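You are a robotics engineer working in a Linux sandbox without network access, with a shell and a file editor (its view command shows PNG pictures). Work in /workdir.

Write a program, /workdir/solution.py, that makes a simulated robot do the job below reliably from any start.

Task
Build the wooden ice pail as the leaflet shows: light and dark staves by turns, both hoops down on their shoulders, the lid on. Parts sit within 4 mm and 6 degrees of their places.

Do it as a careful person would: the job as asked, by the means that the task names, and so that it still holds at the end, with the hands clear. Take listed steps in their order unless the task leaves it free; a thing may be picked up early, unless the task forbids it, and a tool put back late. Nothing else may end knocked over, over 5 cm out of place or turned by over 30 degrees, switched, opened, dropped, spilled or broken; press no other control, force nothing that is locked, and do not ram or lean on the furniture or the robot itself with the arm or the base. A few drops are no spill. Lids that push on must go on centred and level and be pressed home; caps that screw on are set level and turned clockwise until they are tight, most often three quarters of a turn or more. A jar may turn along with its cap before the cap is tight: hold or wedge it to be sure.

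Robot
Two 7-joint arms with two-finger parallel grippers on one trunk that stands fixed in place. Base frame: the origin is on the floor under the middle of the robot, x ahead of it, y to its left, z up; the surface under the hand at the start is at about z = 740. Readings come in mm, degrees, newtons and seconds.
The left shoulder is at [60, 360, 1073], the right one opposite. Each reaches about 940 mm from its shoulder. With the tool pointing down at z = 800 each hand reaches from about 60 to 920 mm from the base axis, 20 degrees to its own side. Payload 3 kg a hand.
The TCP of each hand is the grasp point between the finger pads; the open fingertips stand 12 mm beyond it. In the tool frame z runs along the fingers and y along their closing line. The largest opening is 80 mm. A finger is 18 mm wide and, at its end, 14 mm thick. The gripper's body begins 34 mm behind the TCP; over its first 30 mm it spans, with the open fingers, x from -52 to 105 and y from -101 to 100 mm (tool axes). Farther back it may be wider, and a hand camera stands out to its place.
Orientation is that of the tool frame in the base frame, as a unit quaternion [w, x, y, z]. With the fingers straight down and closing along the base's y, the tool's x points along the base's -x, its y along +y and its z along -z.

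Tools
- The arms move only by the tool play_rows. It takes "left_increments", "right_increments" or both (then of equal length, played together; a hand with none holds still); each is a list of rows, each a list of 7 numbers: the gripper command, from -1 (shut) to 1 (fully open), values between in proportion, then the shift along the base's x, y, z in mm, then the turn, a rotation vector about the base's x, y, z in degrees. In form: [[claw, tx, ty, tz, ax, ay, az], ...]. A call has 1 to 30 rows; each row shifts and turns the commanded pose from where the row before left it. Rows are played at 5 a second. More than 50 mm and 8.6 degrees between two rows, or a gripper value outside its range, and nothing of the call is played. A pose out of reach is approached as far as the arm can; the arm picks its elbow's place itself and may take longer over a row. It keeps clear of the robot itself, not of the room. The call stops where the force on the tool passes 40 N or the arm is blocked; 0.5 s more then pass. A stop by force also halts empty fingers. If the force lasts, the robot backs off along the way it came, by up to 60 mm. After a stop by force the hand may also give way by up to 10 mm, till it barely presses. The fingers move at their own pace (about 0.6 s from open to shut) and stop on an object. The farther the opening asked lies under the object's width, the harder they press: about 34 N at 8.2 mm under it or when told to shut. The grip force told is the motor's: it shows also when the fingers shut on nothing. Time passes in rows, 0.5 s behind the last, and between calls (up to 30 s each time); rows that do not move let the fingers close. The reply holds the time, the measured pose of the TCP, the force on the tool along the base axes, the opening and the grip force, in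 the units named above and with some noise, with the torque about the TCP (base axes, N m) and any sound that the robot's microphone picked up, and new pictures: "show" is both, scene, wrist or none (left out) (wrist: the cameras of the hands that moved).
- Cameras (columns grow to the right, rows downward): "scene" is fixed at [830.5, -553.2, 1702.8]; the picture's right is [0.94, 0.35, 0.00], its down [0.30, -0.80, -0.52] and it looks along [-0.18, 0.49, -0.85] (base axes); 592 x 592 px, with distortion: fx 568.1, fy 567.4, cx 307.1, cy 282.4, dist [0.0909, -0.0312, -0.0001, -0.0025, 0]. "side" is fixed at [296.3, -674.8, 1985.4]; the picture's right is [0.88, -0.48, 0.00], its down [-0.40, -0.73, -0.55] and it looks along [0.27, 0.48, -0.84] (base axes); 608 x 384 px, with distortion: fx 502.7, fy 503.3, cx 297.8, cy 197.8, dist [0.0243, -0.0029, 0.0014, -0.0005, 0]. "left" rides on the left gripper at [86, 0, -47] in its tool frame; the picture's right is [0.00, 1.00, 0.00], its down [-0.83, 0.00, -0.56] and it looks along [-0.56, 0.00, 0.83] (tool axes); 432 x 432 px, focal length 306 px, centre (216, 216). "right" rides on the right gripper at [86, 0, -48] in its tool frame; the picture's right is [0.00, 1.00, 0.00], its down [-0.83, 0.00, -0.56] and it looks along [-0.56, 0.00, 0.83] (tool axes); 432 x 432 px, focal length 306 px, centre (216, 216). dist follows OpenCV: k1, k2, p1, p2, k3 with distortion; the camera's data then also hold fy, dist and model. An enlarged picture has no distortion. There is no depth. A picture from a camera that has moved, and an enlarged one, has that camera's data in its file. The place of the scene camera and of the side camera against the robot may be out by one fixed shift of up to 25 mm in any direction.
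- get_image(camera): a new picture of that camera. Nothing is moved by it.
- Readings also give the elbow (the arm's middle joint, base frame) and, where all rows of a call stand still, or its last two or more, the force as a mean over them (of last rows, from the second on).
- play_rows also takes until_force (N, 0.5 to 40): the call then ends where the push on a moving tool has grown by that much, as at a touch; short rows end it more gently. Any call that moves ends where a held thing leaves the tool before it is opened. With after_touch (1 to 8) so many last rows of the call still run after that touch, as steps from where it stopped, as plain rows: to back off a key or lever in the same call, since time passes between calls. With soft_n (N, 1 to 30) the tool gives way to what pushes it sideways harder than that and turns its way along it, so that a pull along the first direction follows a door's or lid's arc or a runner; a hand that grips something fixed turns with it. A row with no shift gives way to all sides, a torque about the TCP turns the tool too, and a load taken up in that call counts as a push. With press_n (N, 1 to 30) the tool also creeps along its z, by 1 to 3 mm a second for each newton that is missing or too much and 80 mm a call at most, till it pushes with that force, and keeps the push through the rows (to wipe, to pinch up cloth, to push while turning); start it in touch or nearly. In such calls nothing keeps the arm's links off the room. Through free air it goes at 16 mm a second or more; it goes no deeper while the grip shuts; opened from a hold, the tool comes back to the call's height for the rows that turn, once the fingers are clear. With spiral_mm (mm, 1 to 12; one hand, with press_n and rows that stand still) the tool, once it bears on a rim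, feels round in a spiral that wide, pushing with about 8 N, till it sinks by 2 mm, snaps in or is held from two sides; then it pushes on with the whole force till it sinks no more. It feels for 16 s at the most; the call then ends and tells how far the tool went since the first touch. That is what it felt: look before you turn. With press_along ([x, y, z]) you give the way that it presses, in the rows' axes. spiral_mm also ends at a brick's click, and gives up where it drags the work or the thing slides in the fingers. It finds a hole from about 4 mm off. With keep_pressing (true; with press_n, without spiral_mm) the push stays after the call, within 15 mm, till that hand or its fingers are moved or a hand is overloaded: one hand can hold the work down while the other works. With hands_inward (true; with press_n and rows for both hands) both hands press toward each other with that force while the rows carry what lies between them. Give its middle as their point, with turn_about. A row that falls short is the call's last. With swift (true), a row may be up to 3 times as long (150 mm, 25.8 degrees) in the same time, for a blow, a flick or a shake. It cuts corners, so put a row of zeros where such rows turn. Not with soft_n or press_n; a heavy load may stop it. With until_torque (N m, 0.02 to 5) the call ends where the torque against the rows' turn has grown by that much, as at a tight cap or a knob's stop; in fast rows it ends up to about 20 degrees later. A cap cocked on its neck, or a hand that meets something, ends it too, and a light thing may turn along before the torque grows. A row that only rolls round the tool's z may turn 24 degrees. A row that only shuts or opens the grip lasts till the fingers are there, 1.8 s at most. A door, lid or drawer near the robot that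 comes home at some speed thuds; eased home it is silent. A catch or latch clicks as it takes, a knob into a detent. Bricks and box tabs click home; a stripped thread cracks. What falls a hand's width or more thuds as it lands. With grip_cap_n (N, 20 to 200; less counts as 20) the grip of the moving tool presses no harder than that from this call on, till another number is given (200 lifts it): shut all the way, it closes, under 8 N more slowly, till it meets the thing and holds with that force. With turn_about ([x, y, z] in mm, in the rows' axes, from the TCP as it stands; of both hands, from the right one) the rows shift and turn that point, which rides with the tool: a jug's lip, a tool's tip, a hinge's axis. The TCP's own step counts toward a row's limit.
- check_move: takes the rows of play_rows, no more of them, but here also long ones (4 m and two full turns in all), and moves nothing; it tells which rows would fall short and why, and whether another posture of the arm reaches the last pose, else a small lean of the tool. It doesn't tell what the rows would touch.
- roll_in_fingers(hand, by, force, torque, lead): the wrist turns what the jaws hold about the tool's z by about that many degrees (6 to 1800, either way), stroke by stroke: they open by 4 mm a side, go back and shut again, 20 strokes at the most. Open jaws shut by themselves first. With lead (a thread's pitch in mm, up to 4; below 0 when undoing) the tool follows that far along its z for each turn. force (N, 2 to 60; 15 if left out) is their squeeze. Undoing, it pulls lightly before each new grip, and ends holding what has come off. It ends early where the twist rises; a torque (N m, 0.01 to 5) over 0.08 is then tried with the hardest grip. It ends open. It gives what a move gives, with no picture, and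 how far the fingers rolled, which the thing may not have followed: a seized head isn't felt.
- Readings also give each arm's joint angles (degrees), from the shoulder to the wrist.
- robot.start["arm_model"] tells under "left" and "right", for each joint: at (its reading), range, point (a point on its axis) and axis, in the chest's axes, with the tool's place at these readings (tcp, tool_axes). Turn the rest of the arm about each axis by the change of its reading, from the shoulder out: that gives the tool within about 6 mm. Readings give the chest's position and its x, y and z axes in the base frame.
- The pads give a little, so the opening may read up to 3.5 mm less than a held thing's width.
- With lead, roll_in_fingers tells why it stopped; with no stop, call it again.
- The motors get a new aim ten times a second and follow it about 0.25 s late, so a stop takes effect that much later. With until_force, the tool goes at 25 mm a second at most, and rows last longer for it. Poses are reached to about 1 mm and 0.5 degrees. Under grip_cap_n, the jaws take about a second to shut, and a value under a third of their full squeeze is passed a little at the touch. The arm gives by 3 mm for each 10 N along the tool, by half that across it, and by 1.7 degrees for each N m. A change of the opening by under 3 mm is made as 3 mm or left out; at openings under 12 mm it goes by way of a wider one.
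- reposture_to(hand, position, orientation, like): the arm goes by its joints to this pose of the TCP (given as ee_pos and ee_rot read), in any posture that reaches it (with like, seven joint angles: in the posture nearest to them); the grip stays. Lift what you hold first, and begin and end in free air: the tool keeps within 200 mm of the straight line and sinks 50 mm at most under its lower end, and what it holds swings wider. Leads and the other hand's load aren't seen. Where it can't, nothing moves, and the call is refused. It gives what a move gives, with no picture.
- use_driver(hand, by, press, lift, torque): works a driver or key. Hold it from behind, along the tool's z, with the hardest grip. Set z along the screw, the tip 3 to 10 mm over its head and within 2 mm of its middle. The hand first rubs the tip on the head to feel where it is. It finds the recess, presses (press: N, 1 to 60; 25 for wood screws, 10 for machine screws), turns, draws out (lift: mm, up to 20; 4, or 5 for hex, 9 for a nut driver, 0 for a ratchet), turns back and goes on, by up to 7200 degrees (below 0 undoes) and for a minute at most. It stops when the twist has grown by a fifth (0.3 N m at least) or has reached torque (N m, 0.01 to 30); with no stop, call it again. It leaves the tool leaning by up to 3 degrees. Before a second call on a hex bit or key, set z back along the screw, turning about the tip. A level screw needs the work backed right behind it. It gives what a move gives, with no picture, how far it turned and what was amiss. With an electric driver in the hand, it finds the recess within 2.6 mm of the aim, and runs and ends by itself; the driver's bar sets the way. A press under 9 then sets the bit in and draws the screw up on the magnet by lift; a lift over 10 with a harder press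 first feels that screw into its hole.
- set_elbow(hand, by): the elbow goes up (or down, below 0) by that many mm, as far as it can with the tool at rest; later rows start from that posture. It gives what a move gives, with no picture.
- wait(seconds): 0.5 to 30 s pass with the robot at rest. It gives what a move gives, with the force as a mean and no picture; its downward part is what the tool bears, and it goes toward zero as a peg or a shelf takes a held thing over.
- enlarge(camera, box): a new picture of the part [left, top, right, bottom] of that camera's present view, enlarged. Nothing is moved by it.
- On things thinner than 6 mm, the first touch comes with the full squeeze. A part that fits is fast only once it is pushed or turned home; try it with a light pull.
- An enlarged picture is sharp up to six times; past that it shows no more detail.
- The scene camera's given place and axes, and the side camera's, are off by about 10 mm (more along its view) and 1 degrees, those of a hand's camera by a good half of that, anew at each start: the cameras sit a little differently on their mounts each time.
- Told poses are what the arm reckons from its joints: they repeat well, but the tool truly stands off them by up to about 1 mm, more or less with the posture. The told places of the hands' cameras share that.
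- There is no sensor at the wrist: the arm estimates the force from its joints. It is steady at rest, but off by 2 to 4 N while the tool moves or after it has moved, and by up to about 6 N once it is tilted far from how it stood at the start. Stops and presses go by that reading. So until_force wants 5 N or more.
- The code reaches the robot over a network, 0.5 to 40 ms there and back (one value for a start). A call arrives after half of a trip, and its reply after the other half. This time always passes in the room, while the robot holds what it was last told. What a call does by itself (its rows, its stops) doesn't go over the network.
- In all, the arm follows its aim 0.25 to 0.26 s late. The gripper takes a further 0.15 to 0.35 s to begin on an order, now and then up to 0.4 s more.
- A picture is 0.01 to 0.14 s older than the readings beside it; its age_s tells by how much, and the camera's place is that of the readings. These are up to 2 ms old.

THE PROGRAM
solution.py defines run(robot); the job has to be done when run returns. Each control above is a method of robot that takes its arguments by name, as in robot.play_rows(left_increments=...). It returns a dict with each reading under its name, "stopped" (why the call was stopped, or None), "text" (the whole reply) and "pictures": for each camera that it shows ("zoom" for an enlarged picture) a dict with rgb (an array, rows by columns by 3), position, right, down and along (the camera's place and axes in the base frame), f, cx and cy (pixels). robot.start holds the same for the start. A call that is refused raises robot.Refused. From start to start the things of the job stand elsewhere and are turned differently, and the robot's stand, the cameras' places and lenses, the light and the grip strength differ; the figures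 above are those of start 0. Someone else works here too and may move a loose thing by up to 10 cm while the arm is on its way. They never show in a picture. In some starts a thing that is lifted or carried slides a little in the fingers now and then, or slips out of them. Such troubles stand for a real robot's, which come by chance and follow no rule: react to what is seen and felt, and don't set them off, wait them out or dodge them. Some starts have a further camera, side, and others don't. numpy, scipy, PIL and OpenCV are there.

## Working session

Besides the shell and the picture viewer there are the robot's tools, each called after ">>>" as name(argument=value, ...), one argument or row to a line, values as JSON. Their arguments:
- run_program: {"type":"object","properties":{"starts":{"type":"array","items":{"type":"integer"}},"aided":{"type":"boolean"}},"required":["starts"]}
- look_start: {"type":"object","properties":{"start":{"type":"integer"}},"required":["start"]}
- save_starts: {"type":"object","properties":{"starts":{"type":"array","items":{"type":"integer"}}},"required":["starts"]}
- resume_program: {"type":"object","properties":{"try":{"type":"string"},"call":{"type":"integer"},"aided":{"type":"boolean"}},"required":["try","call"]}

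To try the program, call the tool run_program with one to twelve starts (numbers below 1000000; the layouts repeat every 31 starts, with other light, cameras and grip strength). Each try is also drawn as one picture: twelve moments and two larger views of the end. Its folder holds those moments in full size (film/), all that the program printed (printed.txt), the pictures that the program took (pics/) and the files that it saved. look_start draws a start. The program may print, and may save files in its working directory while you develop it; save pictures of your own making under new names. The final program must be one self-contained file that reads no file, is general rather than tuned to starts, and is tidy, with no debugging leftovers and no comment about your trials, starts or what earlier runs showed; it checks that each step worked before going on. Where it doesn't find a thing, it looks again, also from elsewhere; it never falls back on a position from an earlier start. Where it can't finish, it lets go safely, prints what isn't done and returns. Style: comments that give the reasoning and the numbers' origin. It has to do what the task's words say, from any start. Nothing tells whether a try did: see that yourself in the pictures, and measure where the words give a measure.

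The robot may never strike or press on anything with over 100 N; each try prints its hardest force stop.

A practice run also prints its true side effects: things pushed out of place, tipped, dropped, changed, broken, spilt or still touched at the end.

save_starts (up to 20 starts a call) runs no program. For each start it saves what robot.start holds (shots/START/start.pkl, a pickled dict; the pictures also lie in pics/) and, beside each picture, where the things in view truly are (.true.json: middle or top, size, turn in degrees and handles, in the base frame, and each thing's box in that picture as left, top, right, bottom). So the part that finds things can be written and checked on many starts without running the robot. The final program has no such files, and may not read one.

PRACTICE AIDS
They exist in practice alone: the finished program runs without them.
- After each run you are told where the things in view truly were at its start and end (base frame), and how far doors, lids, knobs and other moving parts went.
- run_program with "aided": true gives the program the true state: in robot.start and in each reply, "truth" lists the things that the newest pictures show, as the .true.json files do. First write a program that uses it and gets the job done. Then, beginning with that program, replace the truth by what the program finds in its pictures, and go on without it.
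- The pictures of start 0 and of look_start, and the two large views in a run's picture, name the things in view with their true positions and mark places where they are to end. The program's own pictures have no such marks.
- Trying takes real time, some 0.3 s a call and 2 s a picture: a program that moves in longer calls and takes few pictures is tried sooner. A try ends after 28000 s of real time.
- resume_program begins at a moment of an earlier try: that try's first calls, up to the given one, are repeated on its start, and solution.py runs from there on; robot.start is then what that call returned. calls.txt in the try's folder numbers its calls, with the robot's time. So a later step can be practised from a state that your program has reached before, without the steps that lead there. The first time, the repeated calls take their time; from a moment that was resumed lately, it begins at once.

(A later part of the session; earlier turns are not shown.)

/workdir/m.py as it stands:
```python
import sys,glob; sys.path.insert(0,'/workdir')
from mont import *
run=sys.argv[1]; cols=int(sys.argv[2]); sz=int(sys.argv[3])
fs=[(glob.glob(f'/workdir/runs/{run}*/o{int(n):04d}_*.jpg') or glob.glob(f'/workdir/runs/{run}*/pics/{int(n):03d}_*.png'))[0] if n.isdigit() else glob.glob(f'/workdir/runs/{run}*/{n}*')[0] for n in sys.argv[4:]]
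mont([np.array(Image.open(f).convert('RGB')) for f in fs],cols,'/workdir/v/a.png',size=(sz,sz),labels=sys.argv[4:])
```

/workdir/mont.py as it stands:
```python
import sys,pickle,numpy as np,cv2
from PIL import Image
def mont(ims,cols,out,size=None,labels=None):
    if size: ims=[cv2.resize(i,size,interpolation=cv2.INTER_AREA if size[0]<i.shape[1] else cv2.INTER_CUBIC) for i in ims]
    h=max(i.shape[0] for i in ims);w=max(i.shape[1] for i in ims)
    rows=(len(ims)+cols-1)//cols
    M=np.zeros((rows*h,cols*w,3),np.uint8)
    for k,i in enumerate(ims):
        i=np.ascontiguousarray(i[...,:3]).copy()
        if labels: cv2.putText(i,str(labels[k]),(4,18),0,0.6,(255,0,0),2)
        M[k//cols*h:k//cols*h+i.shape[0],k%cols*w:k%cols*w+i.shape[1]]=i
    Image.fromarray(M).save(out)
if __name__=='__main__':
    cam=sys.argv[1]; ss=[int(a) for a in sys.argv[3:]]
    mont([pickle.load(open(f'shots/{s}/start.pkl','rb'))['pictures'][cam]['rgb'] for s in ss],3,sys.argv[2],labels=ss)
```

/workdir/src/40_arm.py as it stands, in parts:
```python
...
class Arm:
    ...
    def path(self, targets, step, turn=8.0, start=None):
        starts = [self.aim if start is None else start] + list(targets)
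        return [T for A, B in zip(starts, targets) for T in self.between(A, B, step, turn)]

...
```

```bash
cd /workdir && grep -n "STOP\|SETBACK\|=== \|plan\|find\|look \|took\|set aside" runs/019_start30/log.txt | cut -c1-300 | awk -F: '$1>70' | head -70
```

```text
71:[ 177 t 271.4]    look light stave True [ 664.35  375.35  749.49    0.02    0.04 -178.48] [0.86, 0.86]
72:[ 181 t 276.5]    look light stave True [ 664.33  375.39  749.45   -0.04    0.05 -178.49] [0.83, 0.76]
73:[ 183 t 279.8]   took light stave w 8.0 f 31.3 inhand [-0.38 -0.33  0.33  0.04  0.25  0.03] [] F [-0.3, -0.7, -0.8]
76:[ 198 t 305.9]    STOP  row 8 (left hand): the force on the tool changed by as much as w [0.3, 1.0, -0.7] [776.5, 52.6, 862.2] w 7.8 []
80:[ 206 t 315.8] === add dark stave
81:[ 207 t 315.8]  plan dark stave right cost 0.4 slot 135 [676.98  43.27] yaw 91>72 tilt 0>-0 stretch 585 647 []
82:[ 211 t 322.7]    look dark stave True [ 676.58  -82.14  749.46   -0.06   -0.06 -178.42] [0.82, 0.82]
83:[ 215 t 327.8]    look dark stave True [ 676.55  -82.12  749.42   -0.11   -0.08 -178.4 ] [0.78, 0.69]
84:[ 217 t 331.2]   took dark stave w 8.0 f 31.2 inhand [-0.46  0.15 -0.12  0.09  0.05  0.02] [] F [0.1, 0.5, -0.7]
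87:[ 232 t 353.9]    STOP  row 8 (right hand): the force on the tool changed by as much as  [0.6, 1.2, 0.9] [673.0, 44.9, 860.8] w 8.0 []
91:[ 240 t 363.4] === add dark stave
92:[ 241 t 363.4]  plan dark stave right cost 1.4 slot -135 [709.99 -22.34] yaw 91>162 tilt 0>0 stretch 557 642 []
93:[ 245 t 370.2]    look dark stave True [ 678.83 -164.81  749.41   -0.04   -0.   -178.41] [0.78, 0.78]
94:[ 249 t 375.3]    look dark stave True [ 678.78 -164.92  749.49   -0.03    0.01 -178.48] [0.72, 0.61]
95:[ 251 t 378.6]   took dark stave w 7.8 f 31.7 inhand [-0.56 -0.09  0.51 -0.02 -0.17 -0.06] [] F [1.3, -0.3, 1.5]
96:[ 253 t 382.0]    STOP  row 6 (right hand): the held thing left the tool; the commanded  [1.4, -0.3, -1.1] [674.1, -165.5, 949.1] w 0.0 [270.0, -347.2, 1322.9] [-6.8, 26.5, 27.3, 104.0, -15.0, 53.0, -64.4] []
97:[ 253 t 382.0]    SETBACK in carry the right arm was stopped on its way: stopped in row 6 (right hand): the held thing left the tool; the commanded pose is now the measured one []
101:[ 275 t 410.3]  find dark stave True [ 668.98 -153.97  775.08 -144.42    1.19  106.16] [0.79, 0.65, 0.5, 0.41, 0.4, 0.39]
117:[ 275 t 410.3] === add dark stave
118:[ 276 t 410.3]   plan dark stave left cost 35.0 slot -86 [748.62 282.16] yaw -181>-60 tilt 32>75 stretch 593 540 []
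119:[ 280 t 436.3]    look dark stave True [ 670.17 -155.53  779.7  -145.16    2.49  104.34] [0.67, 0.75, 0.75, 0.66, 0.3, 0.49, 0.75]
120:[ 284 t 444.3]    look dark stave True [ 670.08 -155.57  779.12 -145.35    2.71  104.32] [0.68, 0.46, 0.29, 0.38, 0.64]
121:[ 286 t 448.3]   took dark stave w 47.2 f 30.8 inhand [ 2.    0.29  0.8  -0.06 -0.2   0.06] [] F [2.0, -1.2, 0.0]
122:[ 290 t 461.0]    STOP  row 4 (left hand): the arm was blocked; the commanded pose is no [2.0, 1.5, -2.2] [731.6, 253.0, 992.3] w 47.2 [262.1, 538.9, 1257.0] [-57.9, 48.9, 67.6, 111.6, 41.2, 30.9, -111.1] []
123:[ 290 t 461.0]    SETBACK in carry the left arm was stopped on its way: stopped in row 4 (left hand): the arm was blocked; the commanded pose is now the measured one []
141:[ 320 t 513.1] === add dark stave
142:[ 321 t 513.1]   plan dark stave left cost 45.1 slot -86 [748.62 282.16] yaw -182>-60 tilt 35>75 stretch 591 540 []
143:[ 325 t 534.1]    look dark stave True [ 671.09 -155.55  779.94 -144.93    2.08  103.86] [0.82, 0.74, 0.73, 0.69, '..', 0.63, 0.3, 0.41, 0.77]
144:[ 329 t 542.2]    look dark stave True [ 671.11 -155.57  779.41 -145.18    2.28  103.8 ] [0.73, 0.52, 0.28, 0.36, 0.72]
145:[ 331 t 546.1]   took dark stave w 47.5 f 30.8 inhand [ 0.11  0.65 -0.05  0.2  -0.21  0.09] [] F [2.1, -1.1, -0.1]
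146:[ 335 t 558.0]    STOP  row 3 (left hand): the arm was blocked (forearm on something out [1.1, 1.3, -1.8] [732.0, 247.2, 990.6] w 47.5 [265.1, 545.9, 1246.8] [-58.5, 51.5, 69.3, 111.6, 33.6, 29.6, -105.9] []
147:[ 335 t 558.0]    SETBACK in carry the left arm was stopped on its way: stopped in row 3 (left hand): the arm was blocked (forearm on something outside); the commanded pose is now the measured one []
165:[ 365 t 609.8] === add dark stave
166:[ 366 t 609.8]   plan dark stave left cost 55.1 slot -86 [748.62 282.16] yaw -182>-60 tilt 34>75 stretch 592 540 []
167:[ 370 t 631.1]    look dark stave True [ 668.14 -154.27  783.54 -148.6     2.19   99.82] [0.83, 0.73, 0.75, 0.71, '..', 0.57, 0.3, 0.42, 0.68]
168:[ 374 t 639.2]    look dark stave True [ 668.12 -153.95  784.2  -148.42    0.66   99.45] [0.58, 0.49, 0.3, 0.34, 0.5]
169:[ 376 t 643.2]   took dark stave w 47.7 f 30.6 inhand [ 0.03  0.85  0.13 -0.29 -0.1   0.2 ] [] F [0.8, -0.8, 0.0]
170:[ 380 t 655.9]    STOP  row 4 (left hand): the arm was blocked (forearm on something out [1.4, 2.3, -1.6] [732.9, 254.1, 991.4] w 47.7 [262.9, 536.9, 1257.0] [-57.4, 48.6, 66.8, 111.0, 41.1, 32.0, -110.6] []
171:[ 380 t 655.9]    SETBACK in carry the left arm was stopped on its way: stopped in row 4 (left hand): the arm was blocked (forearm on something outside); the commanded pose is now the measured one []
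189:[ 410 t 708.4] === add dark stave
190:[ 411 t 708.4]   plan dark stave left cost 65.2 slot -86 [748.62 282.16] yaw -183>-60 tilt 35>75 stretch 590 540 []
191:[ 415 t 729.8]    look dark stave True [ 667.29 -155.43  782.67 -148.05    3.82  100.29] [0.83, 0.7, 0.79, 0.66, '..', 0.57, 0.3, 0.4, 0.67]
192:[ 419 t 737.9]    look dark stave True [ 666.8  -154.76  785.08 -148.6     1.57   98.78] [0.57, 0.57, 0.57, 0.49, 0.3, 0.35, 0.52]
193:[ 421 t 741.7]   took dark stave w 47.7 f 31.5 inhand [ 1.09  0.73 -0.81  0.03  0.07  0.03] [] F [2.7, -0.8, -0.4]
194:[ 425 t 754.4]    STOP  row 4 (left hand): the arm was blocked; the commanded pose is no [1.2, 2.2, -2.2] [734.9, 249.6, 991.3] w 47.7 [266.0, 538.2, 1254.1] [-57.1, 49.5, 67.4, 110.9, 40.2, 30.8, -110.5] []
195:[ 425 t 754.4]    SETBACK in carry the left arm was stopped on its way: stopped in row 4 (left hand): the arm was blocked; the commanded pose is now the measured one []
213:[ 455 t 807.1] === add dark stave
214:[ 456 t 807.1]   plan dark stave left cost 75.3 slot -86 [748.62 282.16] yaw -182>-60 tilt 35>75 stretch 590 540 []
215:[ 460 t 828.3]    look dark stave True [ 666.65 -156.2   783.43 -148.67    3.15   99.95] [0.83, 0.66, 0.77, 0.66, '..', 0.56, 0.31, 0.41, 0.66]
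216:[ 464 t 836.4]    look dark stave True [ 668.4  -156.59  780.36 -146.16    2.7   102.69] [0.64, 0.64, 0.64, 0.53, 0.27, 0.38, 0.6]
217:[ 468 t 843.5]    SETBACK in take the fingers missed the dark stave []
235:[ 491 t 878.8] === add dark stave
236:[ 492 t 878.8]   plan dark stave left cost 36.3 slot -86 [748.62 282.16] yaw -178>-60 tilt 34>75 stretch 608 540 []
237:[ 496 t 899.5]    look dark stave True [ 669.08 -168.02  778.81  145.05    1.81 -105.36] [0.8, 0.65, 0.76, 0.7, '..', 0.65, 0.34, 0.45, 0.77]
238:[ 500 t 907.6]    look dark stave True [ 669.1  -168.01  778.51  144.92    1.78 -105.39] [0.73, 0.57, 0.3, 0.39, 0.68]
239:[ 504 t 914.8]    SETBACK in take the fingers missed the dark stave []
243:[ 527 t 949.7]  find dark stave True [ 666.68 -143.76  775.06 -144.66    0.29  106.16] [0.82, 0.68, 0.49, 0.43, 0.42, 0.4]
259:[ 527 t 949.7] === add dark stave
260:[ 528 t 949.7]   plan dark stave left cost 34.0 slot -86 [748.62 282.16] yaw -181>-60 tilt 32>75 stretch 586 540 []
261:[ 532 t 976.9]    look dark stave True [ 668.67 -145.16  778.98 -145.17    1.57  105.16] [0.67, 0.76, 0.76, 0.64, 0.33, 0.43, 0.76]
262:[ 536 t 984.8]    look dark stave True [ 668.57 -145.1   778.79 -145.4     1.48  104.93] [0.71, 0.55, 0.27, 0.39, 0.67]
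263:[ 540 t 991.9]    SETBACK in take the fingers missed the dark stave []
267:[ 563 t1027.3]  find dark stave True [ 668.47 -163.67  773.93  143.8     1.49 -107.72] [0.8, 0.62, 0.49, 0.49, 0.44, 0.42]
283:[ 563 t1027.3] === add dark stave
284:[ 564 t1027.3]   plan dark stave left cost 46.0 slot -86 [748.62 282.16] yaw -179>-60 tilt 31>75 stretch 606 540 []
285:[ 568 t1054.3]    look dark stave True [ 669.4  -165.22  779.3  -145.82   -0.11  105.29] [0.68, 0.77, 0.77, 0.69, 0.32, 0.45, 0.77]
286:[ 572 t1062.3]    look dark stave True [ 669.35 -165.23  778.75  145.95   -0.03 -105.33] [0.74, 0.58, 0.29, 0.39, 0.72]
287:[ 574 t1066.1]    STOP  row 1 (left hand): the force on the tool passed its limit at 40  [0.4, -1.4, 1.2] [570.4, -165.7, 754.5] w 21.8 [316.0, 187.0, 1177.9] [27.6, 57.8, 25.4, 87.4, -84.4, 40.5, -72.9] []
288:[ 576 t1068.9]    SETBACK in take the fingers missed the dark stave []
```

```bash
cd /workdir && grep -v "\] \(dark\|light\) stave \[\|\] \(board\|foot\|liner\|lid\|drain plate\|brass hoop\|black hoop\) \[" runs/019_start28/log.txt | cut -c1-270 | sed -n '10,100p'
```

```text
[  41 t  63.5]  find brass hoop True [ 811.93 -388.07  748.47   -0.3     0.15   76.31] [0.87, 0.81, 0.79, 0.79, 0.54, 0.51]
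[  41 t  63.5]  find black hoop True [812.16 333.15 748.18   0.31  -0.35  27.85] [0.67, 0.61, 0.59, 0.58, 0.37, 0.36]
[  41 t  63.5] === add light stave
[  44 t  80.9]  plan light stave left cost 7.4 slot 90 [819.93  23.34] yaw -90>-180 tilt 22>-22 stretch 630 677 []
[  48 t  87.3]    look light stave True [680.4   76.24 748.7    0.48  -0.2  179.67] [0.8, 0.8, 0.8]
[  52 t  92.4]    look light stave True [680.48  76.09 747.86   0.63  -0.3  179.55] [0.75, 0.67]
[  54 t  95.9]   took light stave w 8.0 f 20.0 inhand [ 0.64  0.36 -0.3   0.25 -0.07 -0.08] [] F [-2.5, 1.9, 2.5]
[  70 t 120.5]   lower True off [-0.84  0.44  0.02 -0.03  0.1  -0.07] F [1.4, 1.8, 5.1] [-0.16, 0.33, 0.02]
[  78 t 130.2]    PARTS li 0.78/200
[  78 t 130.2] === add light stave
[  79 t 130.2]   plan drain plate left cost 0.0 slot 0 [754.15 150.62] yaw -162>-160 tilt 0>-0 stretch 610 638 []
[  83 t 141.0]    look drain plate True [644.24 -21.15 750.41  -0.04   0.09  -1.69] [0.73, 0.73, 0.73]
[  87 t 146.1]    look drain plate True [643.96 -21.41 749.6    0.09   0.02  -1.69] [0.84, 0.82]
[  89 t 149.3]   took drain plate w 15.1 f 20.2 inhand [ 0.1   0.6  -0.5   0.15 -0.32 -0.25] [] F [-0.8, -0.1, 2.7]
[  95 t 162.6]   STOP  row 12 (left hand): the force on the tool changed by as much as  [-0.5, 1.9, 1.5] [753.5, 152.1, 830.1] w 15.1 []
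[ 100 t 171.3]  set aside drain plate [754.22 151.93 749.6    0.26  -0.3   -0.05] []
[ 100 t 171.3] === add light stave
[ 100 t 171.3]  draw to [713.38 -21.22 748.46   0.09  -0.02   4.67] from [817.38 -29.22 748.46   0.09  -0.01  -0.33]
[ 101 t 171.3]   plan light stave left cost 5.6 slot 90 [817.68  22.77] yaw -1>-0 tilt 22>23 stretch 675 675 []
[ 105 t 178.2]    look light stave True [818.76  24.04 759.69   0.09   0.08  89.49] [0.78, 0.78]
[ 109 t 183.3]    look light stave True [819.08  23.95 759.54   0.08   0.04  89.61] [0.76, 0.73]
[ 111 t 186.6]   took light stave w 7.8 f 20.3 inhand [-0.08  0.06 -0.05  0.2  -0.16  0.12] [] F [-0.4, 0.5, 2.6]
[ 116 t 196.7]    SETBACK in measure the pail is not where it was [0.12, 0.21]
[ 127 t 220.1] hands free
[ 145 t 243.4]  PARTS 
[ 145 t 243.4]  on pail light stave False [818.78  24.79 758.94   0.01  -0.06  89.5 ] [0.31, 0.69, 0.7, 0.73, '..', 0.31, 0.42, 0.34, 0.38]
[ 145 t 243.4]  find light stave False [818.78  24.79 758.94   0.01  -0.06  89.5 ] [0.43, 0.38, 0.35, 0.35, 0.26, 0.25]
[ 145 t 243.4]  find light stave False [818.78  24.79 758.94   0.01  -0.06  89.5 ] [0.48, 0.45, 0.41, 0.4, 0.4, 0.38]
[ 163 t 296.8]  PARTS 
[ 163 t 296.8]  on pail light stave False [818.78  24.79 758.94   0.01  -0.06  89.5 ] [0.28, 0.65, 0.69, 0.74, '..', 0.28, 0.39, 0.34, 0.35]
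[ 163 t 296.8]  find light stave False [818.78  24.79 758.94   0.01  -0.06  89.5 ] [0.39, 0.37, 0.37, 0.36, 0.35, 0.34]
[ 163 t 296.8]  find light stave False [818.78  24.79 758.94   0.01  -0.06  89.5 ] [0.48, 0.48, 0.43, 0.39, 0.34, 0.31]
[ 181 t 349.8]  PARTS 
[ 181 t 349.8]  on pail light stave False [818.78  24.79 758.94   0.01  -0.06  89.5 ] [0.35, 0.69, 0.7, 0.73, '..', 0.35, 0.35, 0.45, 0.38]
[ 181 t 349.8]  find light stave False [818.78  24.79 758.94   0.01  -0.06  89.5 ] [0.4, 0.39, 0.37, 0.31, 0.31, 0.29]
[ 181 t 349.8]  find light stave True [ 648.96 -426.7   753.    -73.22   60.85   60.77] [0.53, 0.49, 0.45, 0.42, 0.4, 0.37]
[ 181 t 349.8] === add light stave
[ 183 t 349.8]  plan light stave left cost 7.3 slot 90 [808.09  32.06] yaw -90>-175 tilt 22>-22 stretch 590 665 []
[ 187 t 386.4]    look light stave True [680.53 159.08 749.47   0.33   0.   179.73] [0.72, 0.72, 0.72]
[ 191 t 391.6]    look light stave True [680.54 159.03 748.68   0.53  -0.15 179.66] [0.71, 0.7]
[ 193 t 395.1]   took light stave w 8.0 f 20.0 inhand [-0.39  0.31  0.13  0.02  0.   -0.  ] [] F [-1.6, 2.1, 2.3]
[ 208 t 419.1]    STOP  row 9 (left hand): the force on the tool changed by as much as w [1.7, 1.2, 3.1] [807.5, 36.0, 862.3] w 8.0 []
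[ 208 t 419.1]   lower True off [-0.45  0.51  0.44 -0.04  0.08 -0.13] F [1.7, 1.2, 3.1] [-0.07, 0.23, -0.01]
[ 216 t 428.9]    PARTS li 0.79/200
[ 216 t 428.9] === add light stave
[ 216 t 428.9]  draw to [715.68 -20.61 748.42   0.07  -0.     5.06] from [811.68 -20.61 748.42   0.07  -0.     5.06]
[ 217 t 428.9]   plan light stave left cost 5.6 slot 90 [807.09  31.17] yaw 5>5 tilt 22>23 stretch 664 664 []
[ 221 t 436.5]    look light stave True [807.72  33.1  759.58   0.07   0.1   94.65] [0.79, 0.79]
[ 225 t 441.6]    look light stave True [807.96  33.05 759.08   0.24   0.14  94.75] [0.72, 0.64]
[ 227 t 444.9]   took light stave w 8.0 f 19.6 inhand [-0.67  0.14  0.14 -0.1  -0.09 -0.16] [] F [-0.2, 0.6, 3.9]
[ 233 t 455.4]   STOP  row 2 (left hand): the force on the tool changed by as much as w [2.2, -0.3, 2.2] [710.4, 33.7, 864.5] w 7.8 []
[ 238 t 459.1]   STOP  row 3 (left hand): the force on the tool changed by as much as w [3.0, 1.5, 2.2] [711.0, 34.3, 864.9] w 7.8 []
[ 243 t 463.0]   STOP  row 2 (left hand): the force on the tool changed by as much as w [-0.8, 2.0, 1.4] [710.9, 34.5, 864.6] w 7.8 []
[ 251 t 472.9]    SETBACK in inspect the light stave is not seen in its place [0.75, 0.89, 0.16, 0.18]
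[ 253 t 475.0] hands free
[ 271 t 498.4]  PARTS 
[ 271 t 498.4] === add light stave
[ 272 t 498.4]  plan light stave left cost 0.0 slot 90 [732.63  32.89] yaw 4>4 tilt 12>-0 stretch 603 658 []
[ 276 t 510.3]    look light stave True [734.79  32.07 765.73  -9.73 -10.19  93.3 ] [0.54, 0.69, 0.7, 0.73, '..', 0.61, 0.73, 0.73, 0.73]
[ 280 t 515.5]    look light stave True [735.02  32.07 765.33  -9.58 -10.2   93.4 ] [0.72, 0.68]
[ 282 t 519.0]   took light stave w 7.8 f 20.5 inhand [-0.59 -0.04  0.4   0.22  0.05  0.32] [] F [-0.5, 0.5, 3.1]
[ 287 t 525.3]     SETBACK in measure the pail is not where it was [0.13, 0.15]
[ 298 t 545.6] hands free
[ 316 t 568.9]  PARTS 
[ 316 t 568.9]  on pail light stave False [ 648.27 -425.75  754.42  -74.91   55.98   57.27] [0.48, 0.71, 0.71, 0.73, '..', 0.77, 0.68, 0.79, 0.6]
[ 316 t 568.9]  find light stave True [ 649.12 -426.9   752.22  -71.86   59.59   63.17] [0.51, 0.48, 0.44, 0.42, 0.4, 0.38]
[ 316 t 568.9] === add light stave
[ 317 t 568.9]  plan light stave left cost 0.0 slot 90 [733.12  33.18] yaw -176>-176 tilt 13>0 stretch 601 659 []
[ 321 t 587.7]    look light stave True [736.2   32.72 765.85  -9.61 -10.66  93.45] [0.76, 0.76]
[ 325 t 592.8]    look light stave True [736.01  32.56 764.71  -9.65 -11.02  93.3 ] [0.76, 0.76]
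[ 327 t 596.0]   took light stave w 8.0 f 20.1 inhand [-0.11 -0.06  0.06  0.08 -0.05 -0.16] [] F [0.3, 0.9, 0.9]
[ 342 t 617.5]    STOP  row 9 (left hand): the force on the tool changed by as much as w [1.7, 0.2, 1.7] [733.0, 35.9, 860.2] w 7.8 []
[ 342 t 617.5]   lower True off [-0.16  0.13  0.68 -0.   -0.24 -0.28] F [1.7, 0.2, 1.7] [-0.07, -0.01, 0.23]
[ 350 t 626.9]    PARTS li 0.80/198
[ 350 t 626.9] === add light stave
[ 350 t 626.9]  draw to [711.6  -20.49 748.6    0.02  -0.02   3.55] from [735.6  -20.49 748.6    0.02  -0.02   3.55]
[ 351 t 626.9]   plan light stave left cost 0.0 slot 90 [732.37  31.41] yaw -176>-176 tilt 0>-0 stretch 659 658 []
[ 355 t 636.0]    look light stave True [733.46  31.91 759.61  -0.05  -0.05  93.7 ] [0.78, 0.78, 0.78]
[ 359 t 641.1]    look light stave True [733.53  31.96 759.71  -0.04  -0.07  93.72] [0.78, 0.75]
[ 361 t 644.3]   took light stave w 7.8 f 19.4 inhand [ 0.57 -0.33 -0.41 -0.2  -0.17  0.07] [] F [-1.0, 1.9, 2.7]
[ 366 t 649.8]   STOP  row 3 (left hand): the force on the tool changed by as much as w [1.3, 0.3, 3.2] [712.0, 34.0, 862.8] w 8.0 []
[ 371 t 653.8]   STOP  row 3 (left hand): the force on the tool changed by as much as w [1.1, 0.5, 1.4] [712.6, 34.4, 862.5] w 8.0 []
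[ 376 t 658.1]   STOP  row 3 (left hand): the force on the tool changed by as much as w [2.1, 0.5, 2.6] [713.0, 35.0, 862.4] w 7.8 []
[ 384 t 667.8]    PARTS li 0.81/197
[ 384 t 667.8] === add light stave
[ 385 t 667.8]  plan light stave left cost 0.1 slot 180 [672.78 -24.84] yaw -90>-86 tilt 1>-0 stretch 539 633 []
[ 389 t 674.2]    look light stave True [680.76 242.27 749.38   0.18  -0.05 179.64] [0.76, 0.76, 0.76]
[ 393 t 679.3]    look light stave True [680.82 242.13 748.85   0.3   -0.2  179.56] [0.71, 0.65]
[ 395 t 682.7]   took light stave w 8.0 f 19.8 inhand [ 0.63  0.1  -0.16  0.03 -0.2  -0.21] [] F [0.6, 0.4, 3.0]
[ 410 t 706.2]    STOP  row 8 (left hand): the force on the tool changed by as much as w [-1.0, 0.5, 2.3] [670.9, -25.7, 859.6] w 8.0 []
[ 410 t 706.2]   lower True off [-0.28 -0.5   0.31 -0.12 -0.07 -0.1 ] F [-1.0, 0.5, 2.3] [-0.11, -0.22, -0.02]
```

```bash
cd /workdir && ls runs/019_start28 | head -80 | tr '\n' ' '; python m.py 019_start28 4 400 105 116 130 133 136 139 231 249 276 287 142 145; ls runs/019_start28/pics | head -50 | tr '\n' ' '
```

```text
calls.txt cases.pkl film film.png log.txt o0004_survey.jpg o0007_survey.jpg o0011_survey.jpg o0014_survey.jpg o0018_survey.jpg o0021_survey.jpg o0024_survey.jpg o0027_survey.jpg o0032_survey.jpg o0035_survey.jpg o0038_survey.jpg o0041_survey.jpg o0048_look.jpg o0052_look.jpg o0059_meas.jpg o0060_meas.jpg o0064_meas.jpg o0077_insp.jpg o0078_insp.jpg o0083_look.jpg o0087_look.jpg o0105_look.jpg o0109_look.jpg o0116_fail.jpg o0130_survey.jpg o0133_survey.jpg o0137_survey.jpg o0140_survey.jpg o0142_survey.jpg o0145_survey.jpg o0148_survey.jpg o0151_survey.jpg o0155_survey.jpg o0158_survey.jpg o0160_survey.jpg o0163_survey.jpg o0166_survey.jpg o0169_survey.jpg o0173_survey.jpg o0176_survey.jpg o0178_survey.jpg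 o0181_survey.jpg o0187_look.jpg o0191_look.jpg o0198_meas.jpg o0199_meas.jpg o0203_meas.jpg o0215_insp.jpg o0216_insp.jpg o0221_look.jpg o0225_look.jpg o0232_meas.jpg o0237_meas.jpg o0242_meas.jpg o0250_fail.jpg o0251_fail.jpg o0256_survey.jpg o0259_survey.jpg o0263_survey.jpg o0266_survey.jpg o0268_survey.jpg o0271_survey.jpg o0276_look.jpg o0280_look.jpg o0287_fail.jpg o0301_survey.jpg o0304_survey.jpg o0308_survey.jpg o0311_survey.jpg o0313_survey.jpg o0316_survey.jpg o0321_look.jpg o0325_look.jpg o0332_meas.jpg o0333_meas.jpg 000_left.json 000_left.png 000_right.json 000_right.png 000_scene.json 000_scene.png 000_side.json 000_side.png 005_left.json 005_left.png 008_left.json 008_left.png 013_right.json 013_right.png 017_right.json 017_right.png 022_zoom.json 022_zoom.png 026_zoom.json 026_zoom.png 029_zoom.json 029_zoom.png 033_zoom.json 033_zoom.png 040_zoom.json 040_zoom.png 043_zoom.json 043_zoom.png 047_zoom.json 047_zoom.png 051_zoom.json 051_zoom.png 060_zoom.json 060_zoom.png 065_zoom.json 065_zoom.png 074_zoom.json 074_zoom.png 075_zoom.json 075_zoom.png 080_zoom.json 080_zoom.png 095_zoom.json 095_zoom.png 096_zoom.json 096_zoom.png 103_zoom.json 103_zoom.png 107_zoom.json 107_zoom.png Traceback (most recent call last):
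  File "/workdir/m.py", line 4, in <module>
    fs=[(glob.glob(f'/workdir/runs/{run}*/o{int(n):04d}_*.jpg') or glob.glob(f'/workdir/runs/{run}*/pics/{int(n):03d}_*.png'))[0] if n.isdigit() else glob.glob(f'/workdir/runs/{run}*/{n}*')[0] for n in sys.argv[4:]]
        ~~~~~~~~~~~~~~~~~~~~~~~~~~~~~~~~~~~~~~~~~~~~~~~~~~~~~~~~~~~~~~~~~~~~~~~~~~~~~~~~~~~~~~~~~~~~~~~~~~~~~~~~~~~~~~~~~~~~~~^^^
IndexError: list index out of range
```

```bash
cd /workdir && python m.py 019_start28 4 400 109 116 232 276 130 133 137 140 142 145 287 151
```

```text
(no output)
```

View /workdir/v/a.png

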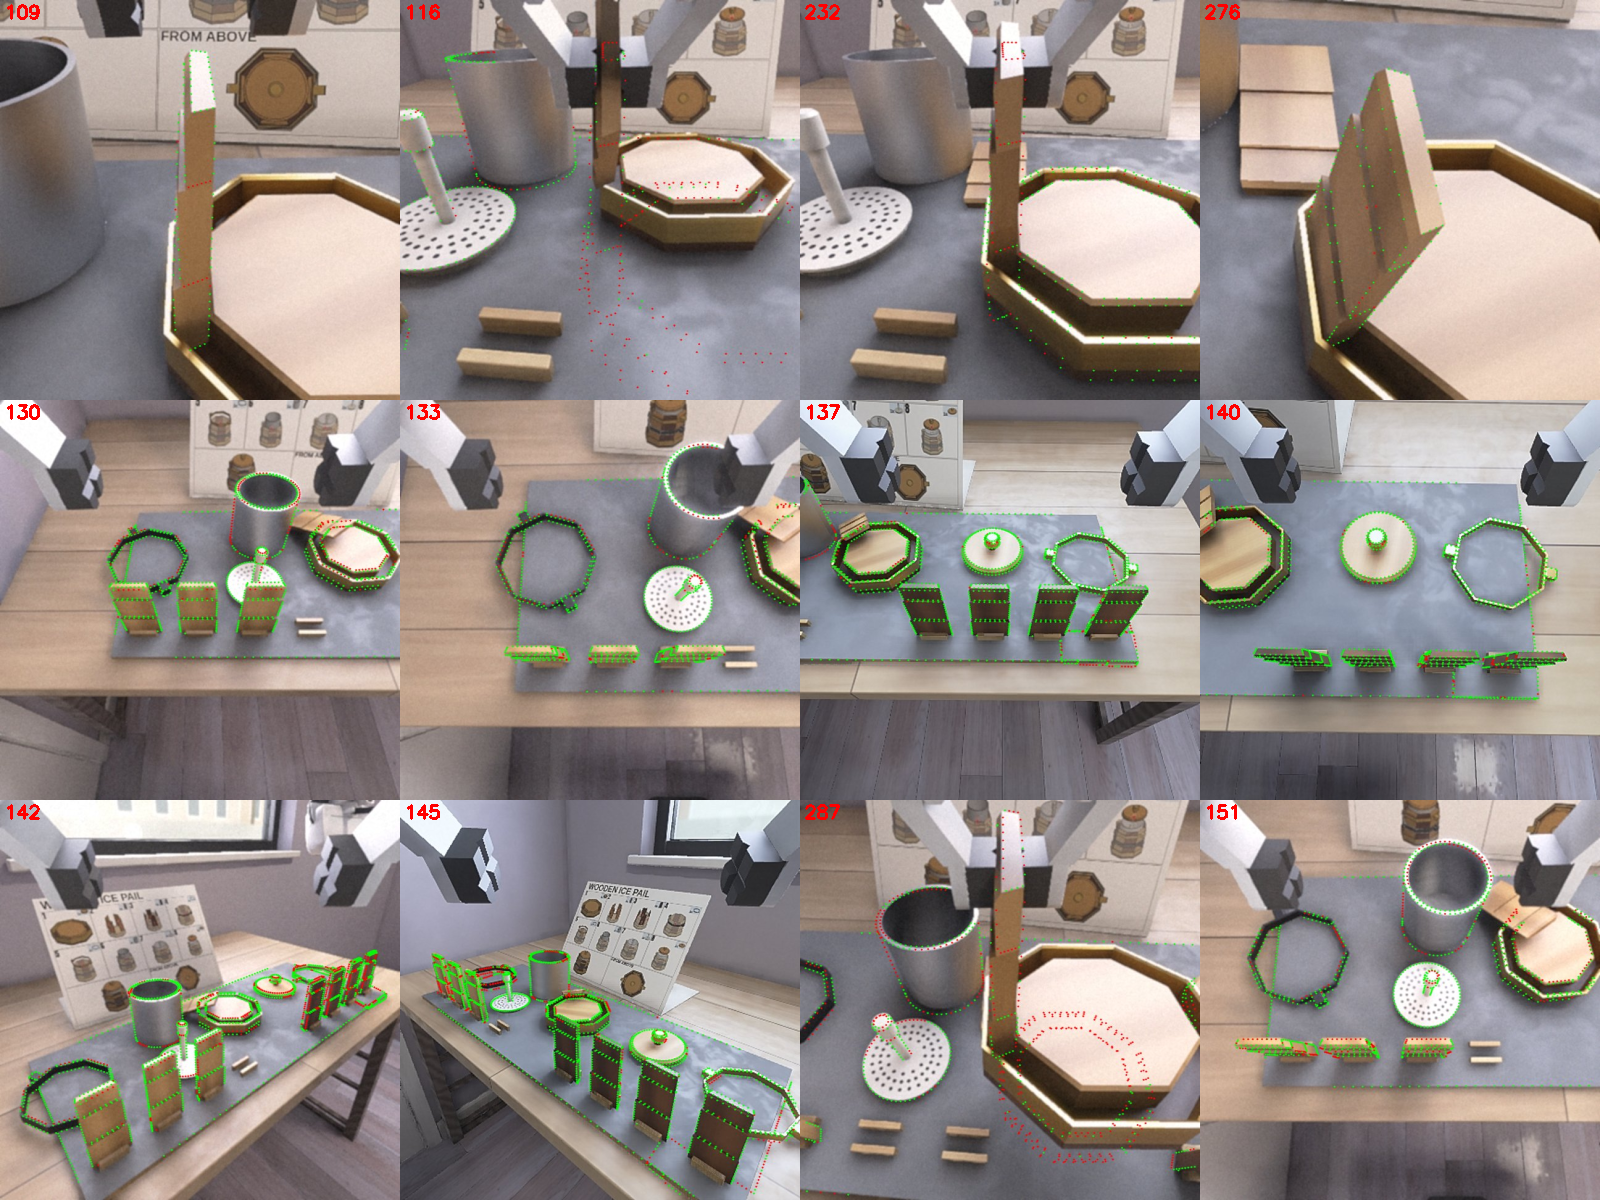

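```bash
cd /workdir && grep -v "\] \(dark\|light\) stave \[\|\] \(board\|foot\|liner\|lid\|drain plate\|brass hoop\|black hoop\) \[" runs/019_start18/log.txt | cut -c1-330 | awk '/=== add black/{f=1} f' | head -14; echo; grep -v "\] \(dark\|light\) stave \[\|\] \(board\|foot\|liner\|lid\|drain plate\|brass hoop\|black hoop\) \[" runs/019_start10/log.txt | cut -c1-260 | awk '/=== add brass/{f=1} f' | head -50
```

```text
[ 344 t 519.4] === add black hoop
[ 345 t 519.4]  plan black hoop left cost 66.3 slot -90 [718.02 -21.57] yaw 54>-85 tilt 12>12 stretch 601 613 ['liner']
[ 345 t 519.4]   plan none liner
[ 345 t 519.4]   SETBACK in set_aside no way to move the liner []
[ 347 t 522.4] hands free
[ 365 t 545.7]  PARTS li 0.84/146 li 0.69/150 li 0.83/176 li 0.87/84 da 0.79/130 da 0.81/175 da 0.73/115 da 0.74/120
[ 365 t 545.7] === add black hoop
[ 366 t 545.7]  plan black hoop left cost 65.7 slot -90 [718.55 -21.72] yaw 54>-85 tilt 12>12 stretch 601 613 ['liner']
[ 366 t 545.7]   plan none liner
[ 366 t 545.7]   SETBACK in set_aside no way to move the liner [0.75, 0.86, 0.85, 0.87, 0.71]
[ 368 t 568.3] hands free
[ 386 t 591.7]  PARTS li 0.84/145 li 0.73/149 li 0.82/173 li 0.86/81 da 0.78/131 da 0.81/174 da 0.73/114 da 0.74/117
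[ 386 t 591.7] === add black hoop
[ 387 t 591.7]  plan black hoop left cost 65.7 slot -90 [718.55 -21.59] yaw 54>-85 tilt 12>12 stretch 601 613 ['liner']

[ 379 t 571.7] === add brass hoop
[ 380 t 571.7]  plan brass hoop right cost 9.5 slot 180 [716.29 -22.35] yaw -56>5 tilt 0>-0 stretch 574 582 []
[ 384 t 580.2]    look brass hoop True [ 754.17 -400.1   749.41   -0.28    0.06  124.17] [0.77, 0.77]
[ 388 t 587.5]    look brass hoop True [ 754.15 -400.05  749.45   -0.11   -0.02  123.84] [0.76, 0.77]
[ 390 t 590.6]   took brass hoop w 15.5 f 37.2 inhand [ 0.25 -0.08  0.04  0.09 -0.28 -0.15] [] F [0.6, 1.3, -0.6]
[ 391 t 592.4]    STOP  row 6 (right hand): the held thing left the tool; the commanded  [1.8, 0.1, -0.7] [713.2, -338.1, 780.6] w 0.0 [332.8, -439.9, 1233.2] [-24.2, 47.4, 28.2, 100.3, -32.5, 40.6, 77.9] []
[ 391 t 592.4]    SETBACK in carry the brass hoop did not come up: stopped in row 6 (right hand): the held thing left the tool; the commanded pose is now the measured one []
[ 396 t 605.0] hands free
[ 414 t 628.3]  PARTS li 0.76/121 li 0.77/112 li 0.79/142 li 0.84/81 da 0.76/117 da 0.79/150 da 0.77/115 da 0.76/112 bl 0.79/371
[ 414 t 628.3] === add brass hoop
[ 415 t 628.3]  plan brass hoop right cost 9.4 slot 180 [716.69 -22.21] yaw -56>5 tilt 0>-0 stretch 574 582 []
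[ 419 t 665.0]    look brass hoop True [ 754.04 -398.32  749.32   -0.28    0.09  123.78] [0.76, 0.81, 0.8, 0.82, 0.78, 0.78]
[ 423 t 672.3]    look brass hoop True [ 753.93 -398.27  749.46   -0.09    0.02  123.36] [0.77, 0.78]
[ 425 t 675.4]   took brass hoop w 15.5 f 37.3 inhand [-0.87  0.02  0.03  0.03  0.03 -0.08] [] F [1.3, 0.4, -0.2]
[ 427 t 679.3]    STOP  row 9 (right hand): the held thing left the tool; the commanded  [1.1, -1.7, -2.0] [712.4, -335.3, 919.2] w 0.0 [283.1, -435.9, 1299.0] [-31.1, 33.9, 37.8, 102.1, -25.6, 52.8, 74.6] ['heard: thud']
[ 427 t 679.3]    SETBACK in carry the right arm was stopped on its way: stopped in row 9 (right hand): the held thing left the tool; the commanded pose is now the measured one []
[ 432 t 687.3] hands free
[ 450 t 710.6]  PARTS li 0.76/120 li 0.76/113 li 0.80/141 li 0.84/80 da 0.78/120 da 0.78/149 da 0.76/113 da 0.76/109 bl 0.79/368
[ 450 t 710.6] === add brass hoop
[ 451 t 710.6]  plan brass hoop right cost 10.4 slot -0 [716.46 -22.23] yaw 124>5 tilt 0>-0 stretch 663 582 []
[ 455 t 746.3]    look brass hoop True [ 754.47 -399.06  748.79    0.02   -0.05  123.48] [0.77, 0.82, 0.77, 0.82, 0.76, 0.76]
[ 459 t 753.6]    look brass hoop True [ 754.49 -399.23  749.     -0.12    0.06  123.5 ] [0.78, 0.78]
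[ 461 t 756.9]   took brass hoop w 15.5 f 36.7 inhand [-1.32  0.99  1.06  0.04 -0.31  0.04] [] F [0.0, 0.7, -0.3]
[ 477 t 781.3]    STOP  row 8 (right hand): the force on the tool changed by as much as  [1.2, -0.6, 1.6] [642.2, -28.7, 858.8] w 15.5 []
[ 477 t 781.3]   lower True off [ 1.5   0.   -0.28  0.12  0.02  0.  ] F [1.2, -0.6, 1.6] [-0.02, 0.29, 0.14]
[ 485 t 791.0]    PARTS li 0.88/88 li 0.89/84 li 0.79/85 li 0.80/70 da 0.78/86 da 0.81/87 da 0.81/79 da 0.75/92 br 0.72/211 bl 0.67/191
[ 485 t 791.0] === add liner
[ 489 t 791.0]  plan liner left cost 8.0 slot 0 [716.71 -22.06] yaw -78>-84 tilt 0>0 stretch 581 633 []
[ 493 t 800.6]    look liner True [749.83 173.72 748.89  -0.23  -0.44  12.27] [0.82, 0.82]
[ 497 t 805.6]    look liner True [749.46 173.82 749.01  -0.25  -0.29  12.27] [0.77, 0.75]
[ 499 t 808.9]   took liner w 4.0 f 36.9 inhand [ 0.33 -0.13 -0.39 -0.15  0.23  0.07] [] F [0.9, -1.0, 2.7]
[ 515 t 834.3]    STOP  row 8 (left hand): the force on the tool changed by as much as w [0.0, -0.4, 1.7] [669.5, -26.0, 882.3] w 4.0 []
[ 515 t 834.3]   lower True off [ 0.4  -0.26  0.14 -0.1  -0.07 -0.17] F [0.0, -0.4, 1.7] [0.2, 0.13, 0.3]
[ 523 t 843.7]    PARTS li 0.82/88 li 0.89/52 li 0.82/50 li 0.62/22 da 0.78/79 da 0.65/68 da 0.74/41 da 0.82/50 li 0.90/233 br 0.68/205 bl 0.69/191
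[ 523 t 843.7] === add drain plate
[ 527 t 843.7]  plan drain plate right cost 3.8 slot 0 [716.74 -21.75] yaw 62>65 tilt 0>-0 stretch 587 651 []
[ 531 t 853.2]    look drain plate True [ 714.93 -209.    749.69   -0.11   -0.      2.13] [0.87, 0.87]
[ 535 t 858.3]    look drain plate True [ 714.9  -208.97  750.03   -0.03   -0.06    2.13] [0.82, 0.78]
[ 537 t 861.4]   took drain plate w 14.9 f 37.1 inhand [-0.21  0.2  -0.23  0.21  0.21 -0.12] [] F [0.8, 0.4, -1.3]
[ 553 t 888.9]    STOP  row 7 (right hand): the force on the tool changed by as much as  [2.3, -2.4, 0.4] [717.5, -22.8, 864.4] w 14.9 []
[ 553 t 888.9]   lower True off [ 0.4  -0.48  0.2  -0.04 -0.09 -0.18] F [2.3, -2.4, 0.4] [0.34, 0.31, 0.13]
[ 561 t 897.8]    PARTS li 0.80/88 li 0.88/52 li 0.80/50 li 0.67/20 da 0.78/79 da 0.65/70 da 0.68/41 da 0.82/51 li 0.91/234 dr 0.82/40 br 0.71/205 bl 0.70/191
[ 561 t 897.8] === add lid
[ 562 t 897.8]  plan lid right cost 7.3 slot 0 [716.92 -21.62] yaw 11>25 tilt 10>10 stretch 685 617 []
[ 566 t 907.9]    look lid True [ 841.64 -186.01  749.87    0.01    0.01   -8.59] [0.91, 0.91, 0.91]
[ 570 t 915.0]    look lid True [ 841.73 -185.96  749.71    0.02    0.1    -8.59] [0.89, 0.88]
[ 572 t 918.8]   took lid w 25.2 f 36.8 inhand [ 0.31 -0.12 -0.16  0.02 -0.1   0.12] [] F [0.4, 0.8, -2.3]
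[ 587 t 943.2]    STOP  row 7 (right hand): the force on the tool changed by as much as  [2.7, -2.4, -1.4] [717.4, -21.9, 913.6] w 25.2 []
[ 587 t 943.2]   lower True off [ 0.45  0.1   0.13 -0.05 -0.07 -0.04] F [2.7, -2.4, -1.4] [0.41, 0.33, 0.37]
[ 595 t 952.2]    PARTS li 0.86/87 li 0.86/50 li 0.83/50 li 0.61/12 da 0.80/74 da 0.69/64 da 0.75/38 da 0.83/49 li 0.51/17 li 0.91/295 dr 0.00/0 br 0.68/204 bl 0.72/191
```

```bash
cd /workdir && for r in 019_start14 019_start11 019_start10 019_start18 019_start30 018_start22 018_start28; do echo $r; grep -A9 "draw to" runs/$r/log.txt | grep "draw to\|plan\|meas\|took" | cut -c1-210; done; grep -h "took" runs/01[89]*/log.txt | awk '{for(i=1;i<=NF;i++) if($i=="f") print $(i+1)}' | sort -n | awk '{printf "%d ", $1}' | tr ' ' '\n' | uniq -c | tr '\n' ';'
```

```text
019_start14
[  77 t 128.4]  draw to [714.02  85.75 749.44  -0.     0.02  22.26] from [818.02  77.75 749.44  -0.01   0.02  -2.74]
[  78 t 128.4]   plan light stave left cost 0.0 slot 180 [766.08  80.24] yaw -93>-93 tilt 0>0 stretch 668 668 []
[  88 t 145.4]   took light stave w 7.7 f 23.1 inhand [-0.04 -0.23  0.63  0.06  0.17  0.09] [] F [-1.1, 1.2, 1.8]
[  93 t 154.9]   meas False off [ 2.81 -1.99  1.36 -0.01  0.02  0.31] inhand [-0.04 -0.23  0.63  0.06  0.17  0.09] foot [718.59  86.5  749.11  22.04] [0.88] F [1.4, 0.8, 0.2]
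[ 104 t 167.2]  draw to [710.37  86.72 749.4   -0.02   0.03  32.05] from [718.37  86.72 749.4   -0.02   0.03  22.05]
[ 105 t 167.2]   plan light stave right cost 0.0 slot 180 [670.18  67.21] yaw 112>112 tilt 0>-0 stretch 653 653 []
[ 115 t 184.5]   took light stave w 8.0 f 23.1 inhand [-0.3   0.88  0.27  0.23 -0.05  0.12] [] F [-0.5, 0.0, 0.5]
[ 119 t 188.9]   meas False off [ 0.3   1.01  3.3  -0.06  0.29  0.75] inhand [-0.3   0.88  0.27  0.23 -0.05  0.12] foot [711.07  87.45 747.6   31.14] [0.88, 0.88] F [-0.3, 1.1, 0.1]
[ 131 t 201.8]  plan light stave left cost 1.1 slot 90 [685.09 133.85] yaw -93>-149 tilt 0>0 stretch 544 574 []
[ 266 t 405.9]  draw to [687.89  81.92 749.42   0.03   0.02  31.37] from [711.89  89.92 749.42   0.03   0.02  31.37]
[ 267 t 405.9]   plan dark stave left cost 0.0 slot 135 [661.35 102.17] yaw -103>-104 tilt 0>-0 stretch 563 563 []
[ 277 t 422.1]   took dark stave w 7.7 f 22.9 inhand [ 0.15 -0.68  0.01  0.08 -0.12  0.24] [] F [-0.4, 1.0, 0.8]
[ 281 t 426.1]   meas False off [ 4.39  1.64  2.6  -0.25  0.52 -0.65] inhand [ 0.15 -0.68  0.01  0.08 -0.12  0.24] foot [695.12  84.03 749.35  31.97] [0.54, 0.86] F [3.4, 1.6, 0.8]
[ 287 t 431.9]   meas False off [ 3.37  1.68  2.18 -0.16  0.95 -0.14] inhand [ 0.15 -0.68  0.01  0.08 -0.12  0.24] foot [694.67  83.83 749.37  31.56] [0.78, 0.79] F [3.7, 0.6, 1.3]
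[ 293 t 437.6]   meas False off [ 3.81  1.52  2.17 -0.33  0.52 -0.04] inhand [ 0.15 -0.68  0.01  0.08 -0.12  0.24] foot [694.17  83.99 749.41  31.69] [0.8, 0.68] F [3.5, 1.1, -1.9]
019_start11
[  78 t 129.1]  draw to [720.49 -29.91 748.02   0.04   0.15  10.  ] from [768.49 -77.91 748.02   0.03   0.15  -0.  ]
[  79 t 129.1]   plan light stave left cost 3.8 slot 90 [768.52 -25.92] yaw -180>-180 tilt 15>-15 stretch 674 674 []
[  89 t 148.0]   took light stave w 7.6 f 21.0 inhand [-0.14  0.67  0.13 -0.05 -0.13  0.2 ] [] F [0.2, 0.5, 2.0]
[  93 t 155.5]   meas False off [ 3.96 10.5   2.09 -0.56  0.66 -0.08] inhand [-0.14  0.67  0.13 -0.05 -0.13  0.2 ] foot [734.38 -35.57 751.05   9.83] [0.26, 0.81] F [5.0, -4.5, 7.3]
[ 100 t 162.4]   meas False off [ 3.33  8.88  2.15 -0.31  0.41 -0.27] inhand [-0.14  0.67  0.13 -0.05 -0.13  0.2 ] foot [732.47 -33.54 749.65  10.34] [0.33, 0.88] F [5.2, -2.5, 7.5]
[ 106 t 168.4]   meas False off [ 1.96  3.82  1.59 -0.69  0.32 -0.82] inhand [-0.14  0.67  0.13 -0.05 -0.13  0.2 ] foot [728.98 -31.25 749.74  11.17] [0.89] F [4.2, -1.1, 2.5]
019_start10
[  77 t 128.4]  draw to [713.98 -23.81 748.91  -0.11   0.04   5.23] from [777.98  -7.81 748.91  -0.11   0.04   5.23]
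[  78 t 128.4]   plan light stave right cost 0.0 slot 180 [726.2  -12.53] yaw 95>95 tilt 0>-0 stretch 660 660 []
[  88 t 145.2]   took light stave w 8.0 f 37.0 inhand [ 0.61 -0.22  0.38 -0.12  0.19  0.26] [] F [0.6, -1.2, -0.8]
[  92 t 151.8]   meas False off [ 1.77  1.71  0.96  0.15  0.21 -0.34] inhand [ 0.61 -0.22  0.38 -0.12  0.19  0.26] foot [716.45 -21.68 749.82   5.56] [0.88] F [3.4, 0.2, -1.3]
[ 104 t 163.9]  plan light stave left cost 1.7 slot 90 [711.56  29.62] yaw -90>-175 tilt 0>0 stretch 514 640 []
019_start18
[  77 t 129.1]  draw to [713.82 -20.78 749.12  -0.09   0.04   4.79] from [769.82 -28.78 749.12  -0.09   0.03  -0.21]
[  78 t 129.1]   plan light stave right cost 0.1 slot 180 [717.82 -28.57] yaw 90>90 tilt 0>-0 stretch 646 645 []
[  88 t 145.5]   took light stave w 8.1 f 30.5 inhand [-0.67 -0.09  0.35  0.1   0.08  0.09] [] F [-0.1, -1.0, 2.2]
[  92 t 151.6]   meas False off [ 1.47 -0.27  2.    0.19  0.53 -0.04] inhand [-0.67 -0.09  0.35  0.1   0.08  0.09] foot [718.34 -21.43 748.78   4.71] [0.92, 0.92] F [3.8, -0.1, 2.1]
[ 104 t 163.7]  plan light stave left cost 1.7 slot 90 [714.26  29.91] yaw -90>-175 tilt 0>-0 stretch 514 642 []
019_start30
[  77 t 128.2]  draw to [724.65  26.46 748.64  -0.05   0.1   26.51] from [812.65  26.46 748.64  -0.07   0.09   1.51]
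[  78 t 128.2]   plan light stave left cost 3.9 slot 180 [760.68  25.1 ] yaw -88>-88 tilt 15>15 stretch 663 663 []
[  88 t 144.5]   took light stave w 7.8 f 30.8 inhand [-0.12  0.88  0.23 -0.13 -0.23  0.02] [] F [-0.6, 1.4, -1.3]
[  92 t 152.8]   meas False off [ 1.82 -0.15  1.63 -0.02  0.23 -0.15] inhand [-0.12  0.88  0.23 -0.13 -0.23  0.02] foot [726.85  26.84 749.3   26.62] [0.83] F [3.4, 0.6, -2.1]
[ 104 t 164.3]  plan light stave left cost 1.3 slot 90 [703.07  73.1 ] yaw -88>-153 tilt 0>0 stretch 535 613 []
018_start22
018_start28
      7 19;     26 20;      8 21;     11 22;     19 23;      5 29;     11 30;      4 31;     10 36;     15 37;      2 38;      6 39;      5 43;     11 44;      3 45;
```

```bash
cd /workdir && ls runs/019_start30/film | head -20; grep -n "" runs/019_start30/calls.txt | sed -n '288,294p' | cut -c1-200; python - <<'E'
import sys; sys.path.insert(0,'/workdir')
from mont import *
import glob
fs=['shots/30/pics/000_scene.png']
fs=glob.glob('shots/30/**/*scene.png',recursive=True)[:1]+glob.glob('shots/30/**/*side.png',recursive=True)[:1]+glob.glob('shots/0/**/*side.png',recursive=True)[:1]+sorted(glob.glob('runs/019_start30/film/*'))[5:8]
print(fs)
mont([np.array(Image.open(f).convert('RGB')) for f in fs],3,'v/a.png',size=(592,592))
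E
```

```text
00_0s.png
01_40s.png
02_85s.png
03_123s.png
04_171s.png
05_243s.png
06_380s.png
07_532s.png
08_699s.png
09_819s.png
10_968s.png
11_1081s.png
288:288 452.6 s play_rows
289:289 459.1 s play_rows
290:290 461.0 s play_rows
291:291 461.8 s play_rows
292:292 468.4 s play_rows
293:293 470.1 s play_rows
294:294 472.2 s play_rows
['shots/30/pics/000_scene.png', 'shots/30/pics/000_side.png', 'shots/0/pics/000_side.png', 'runs/019_start30/film/05_243s.png', 'runs/019_start30/film/06_380s.png', 'runs/019_start30/film/07_532s.png']
```

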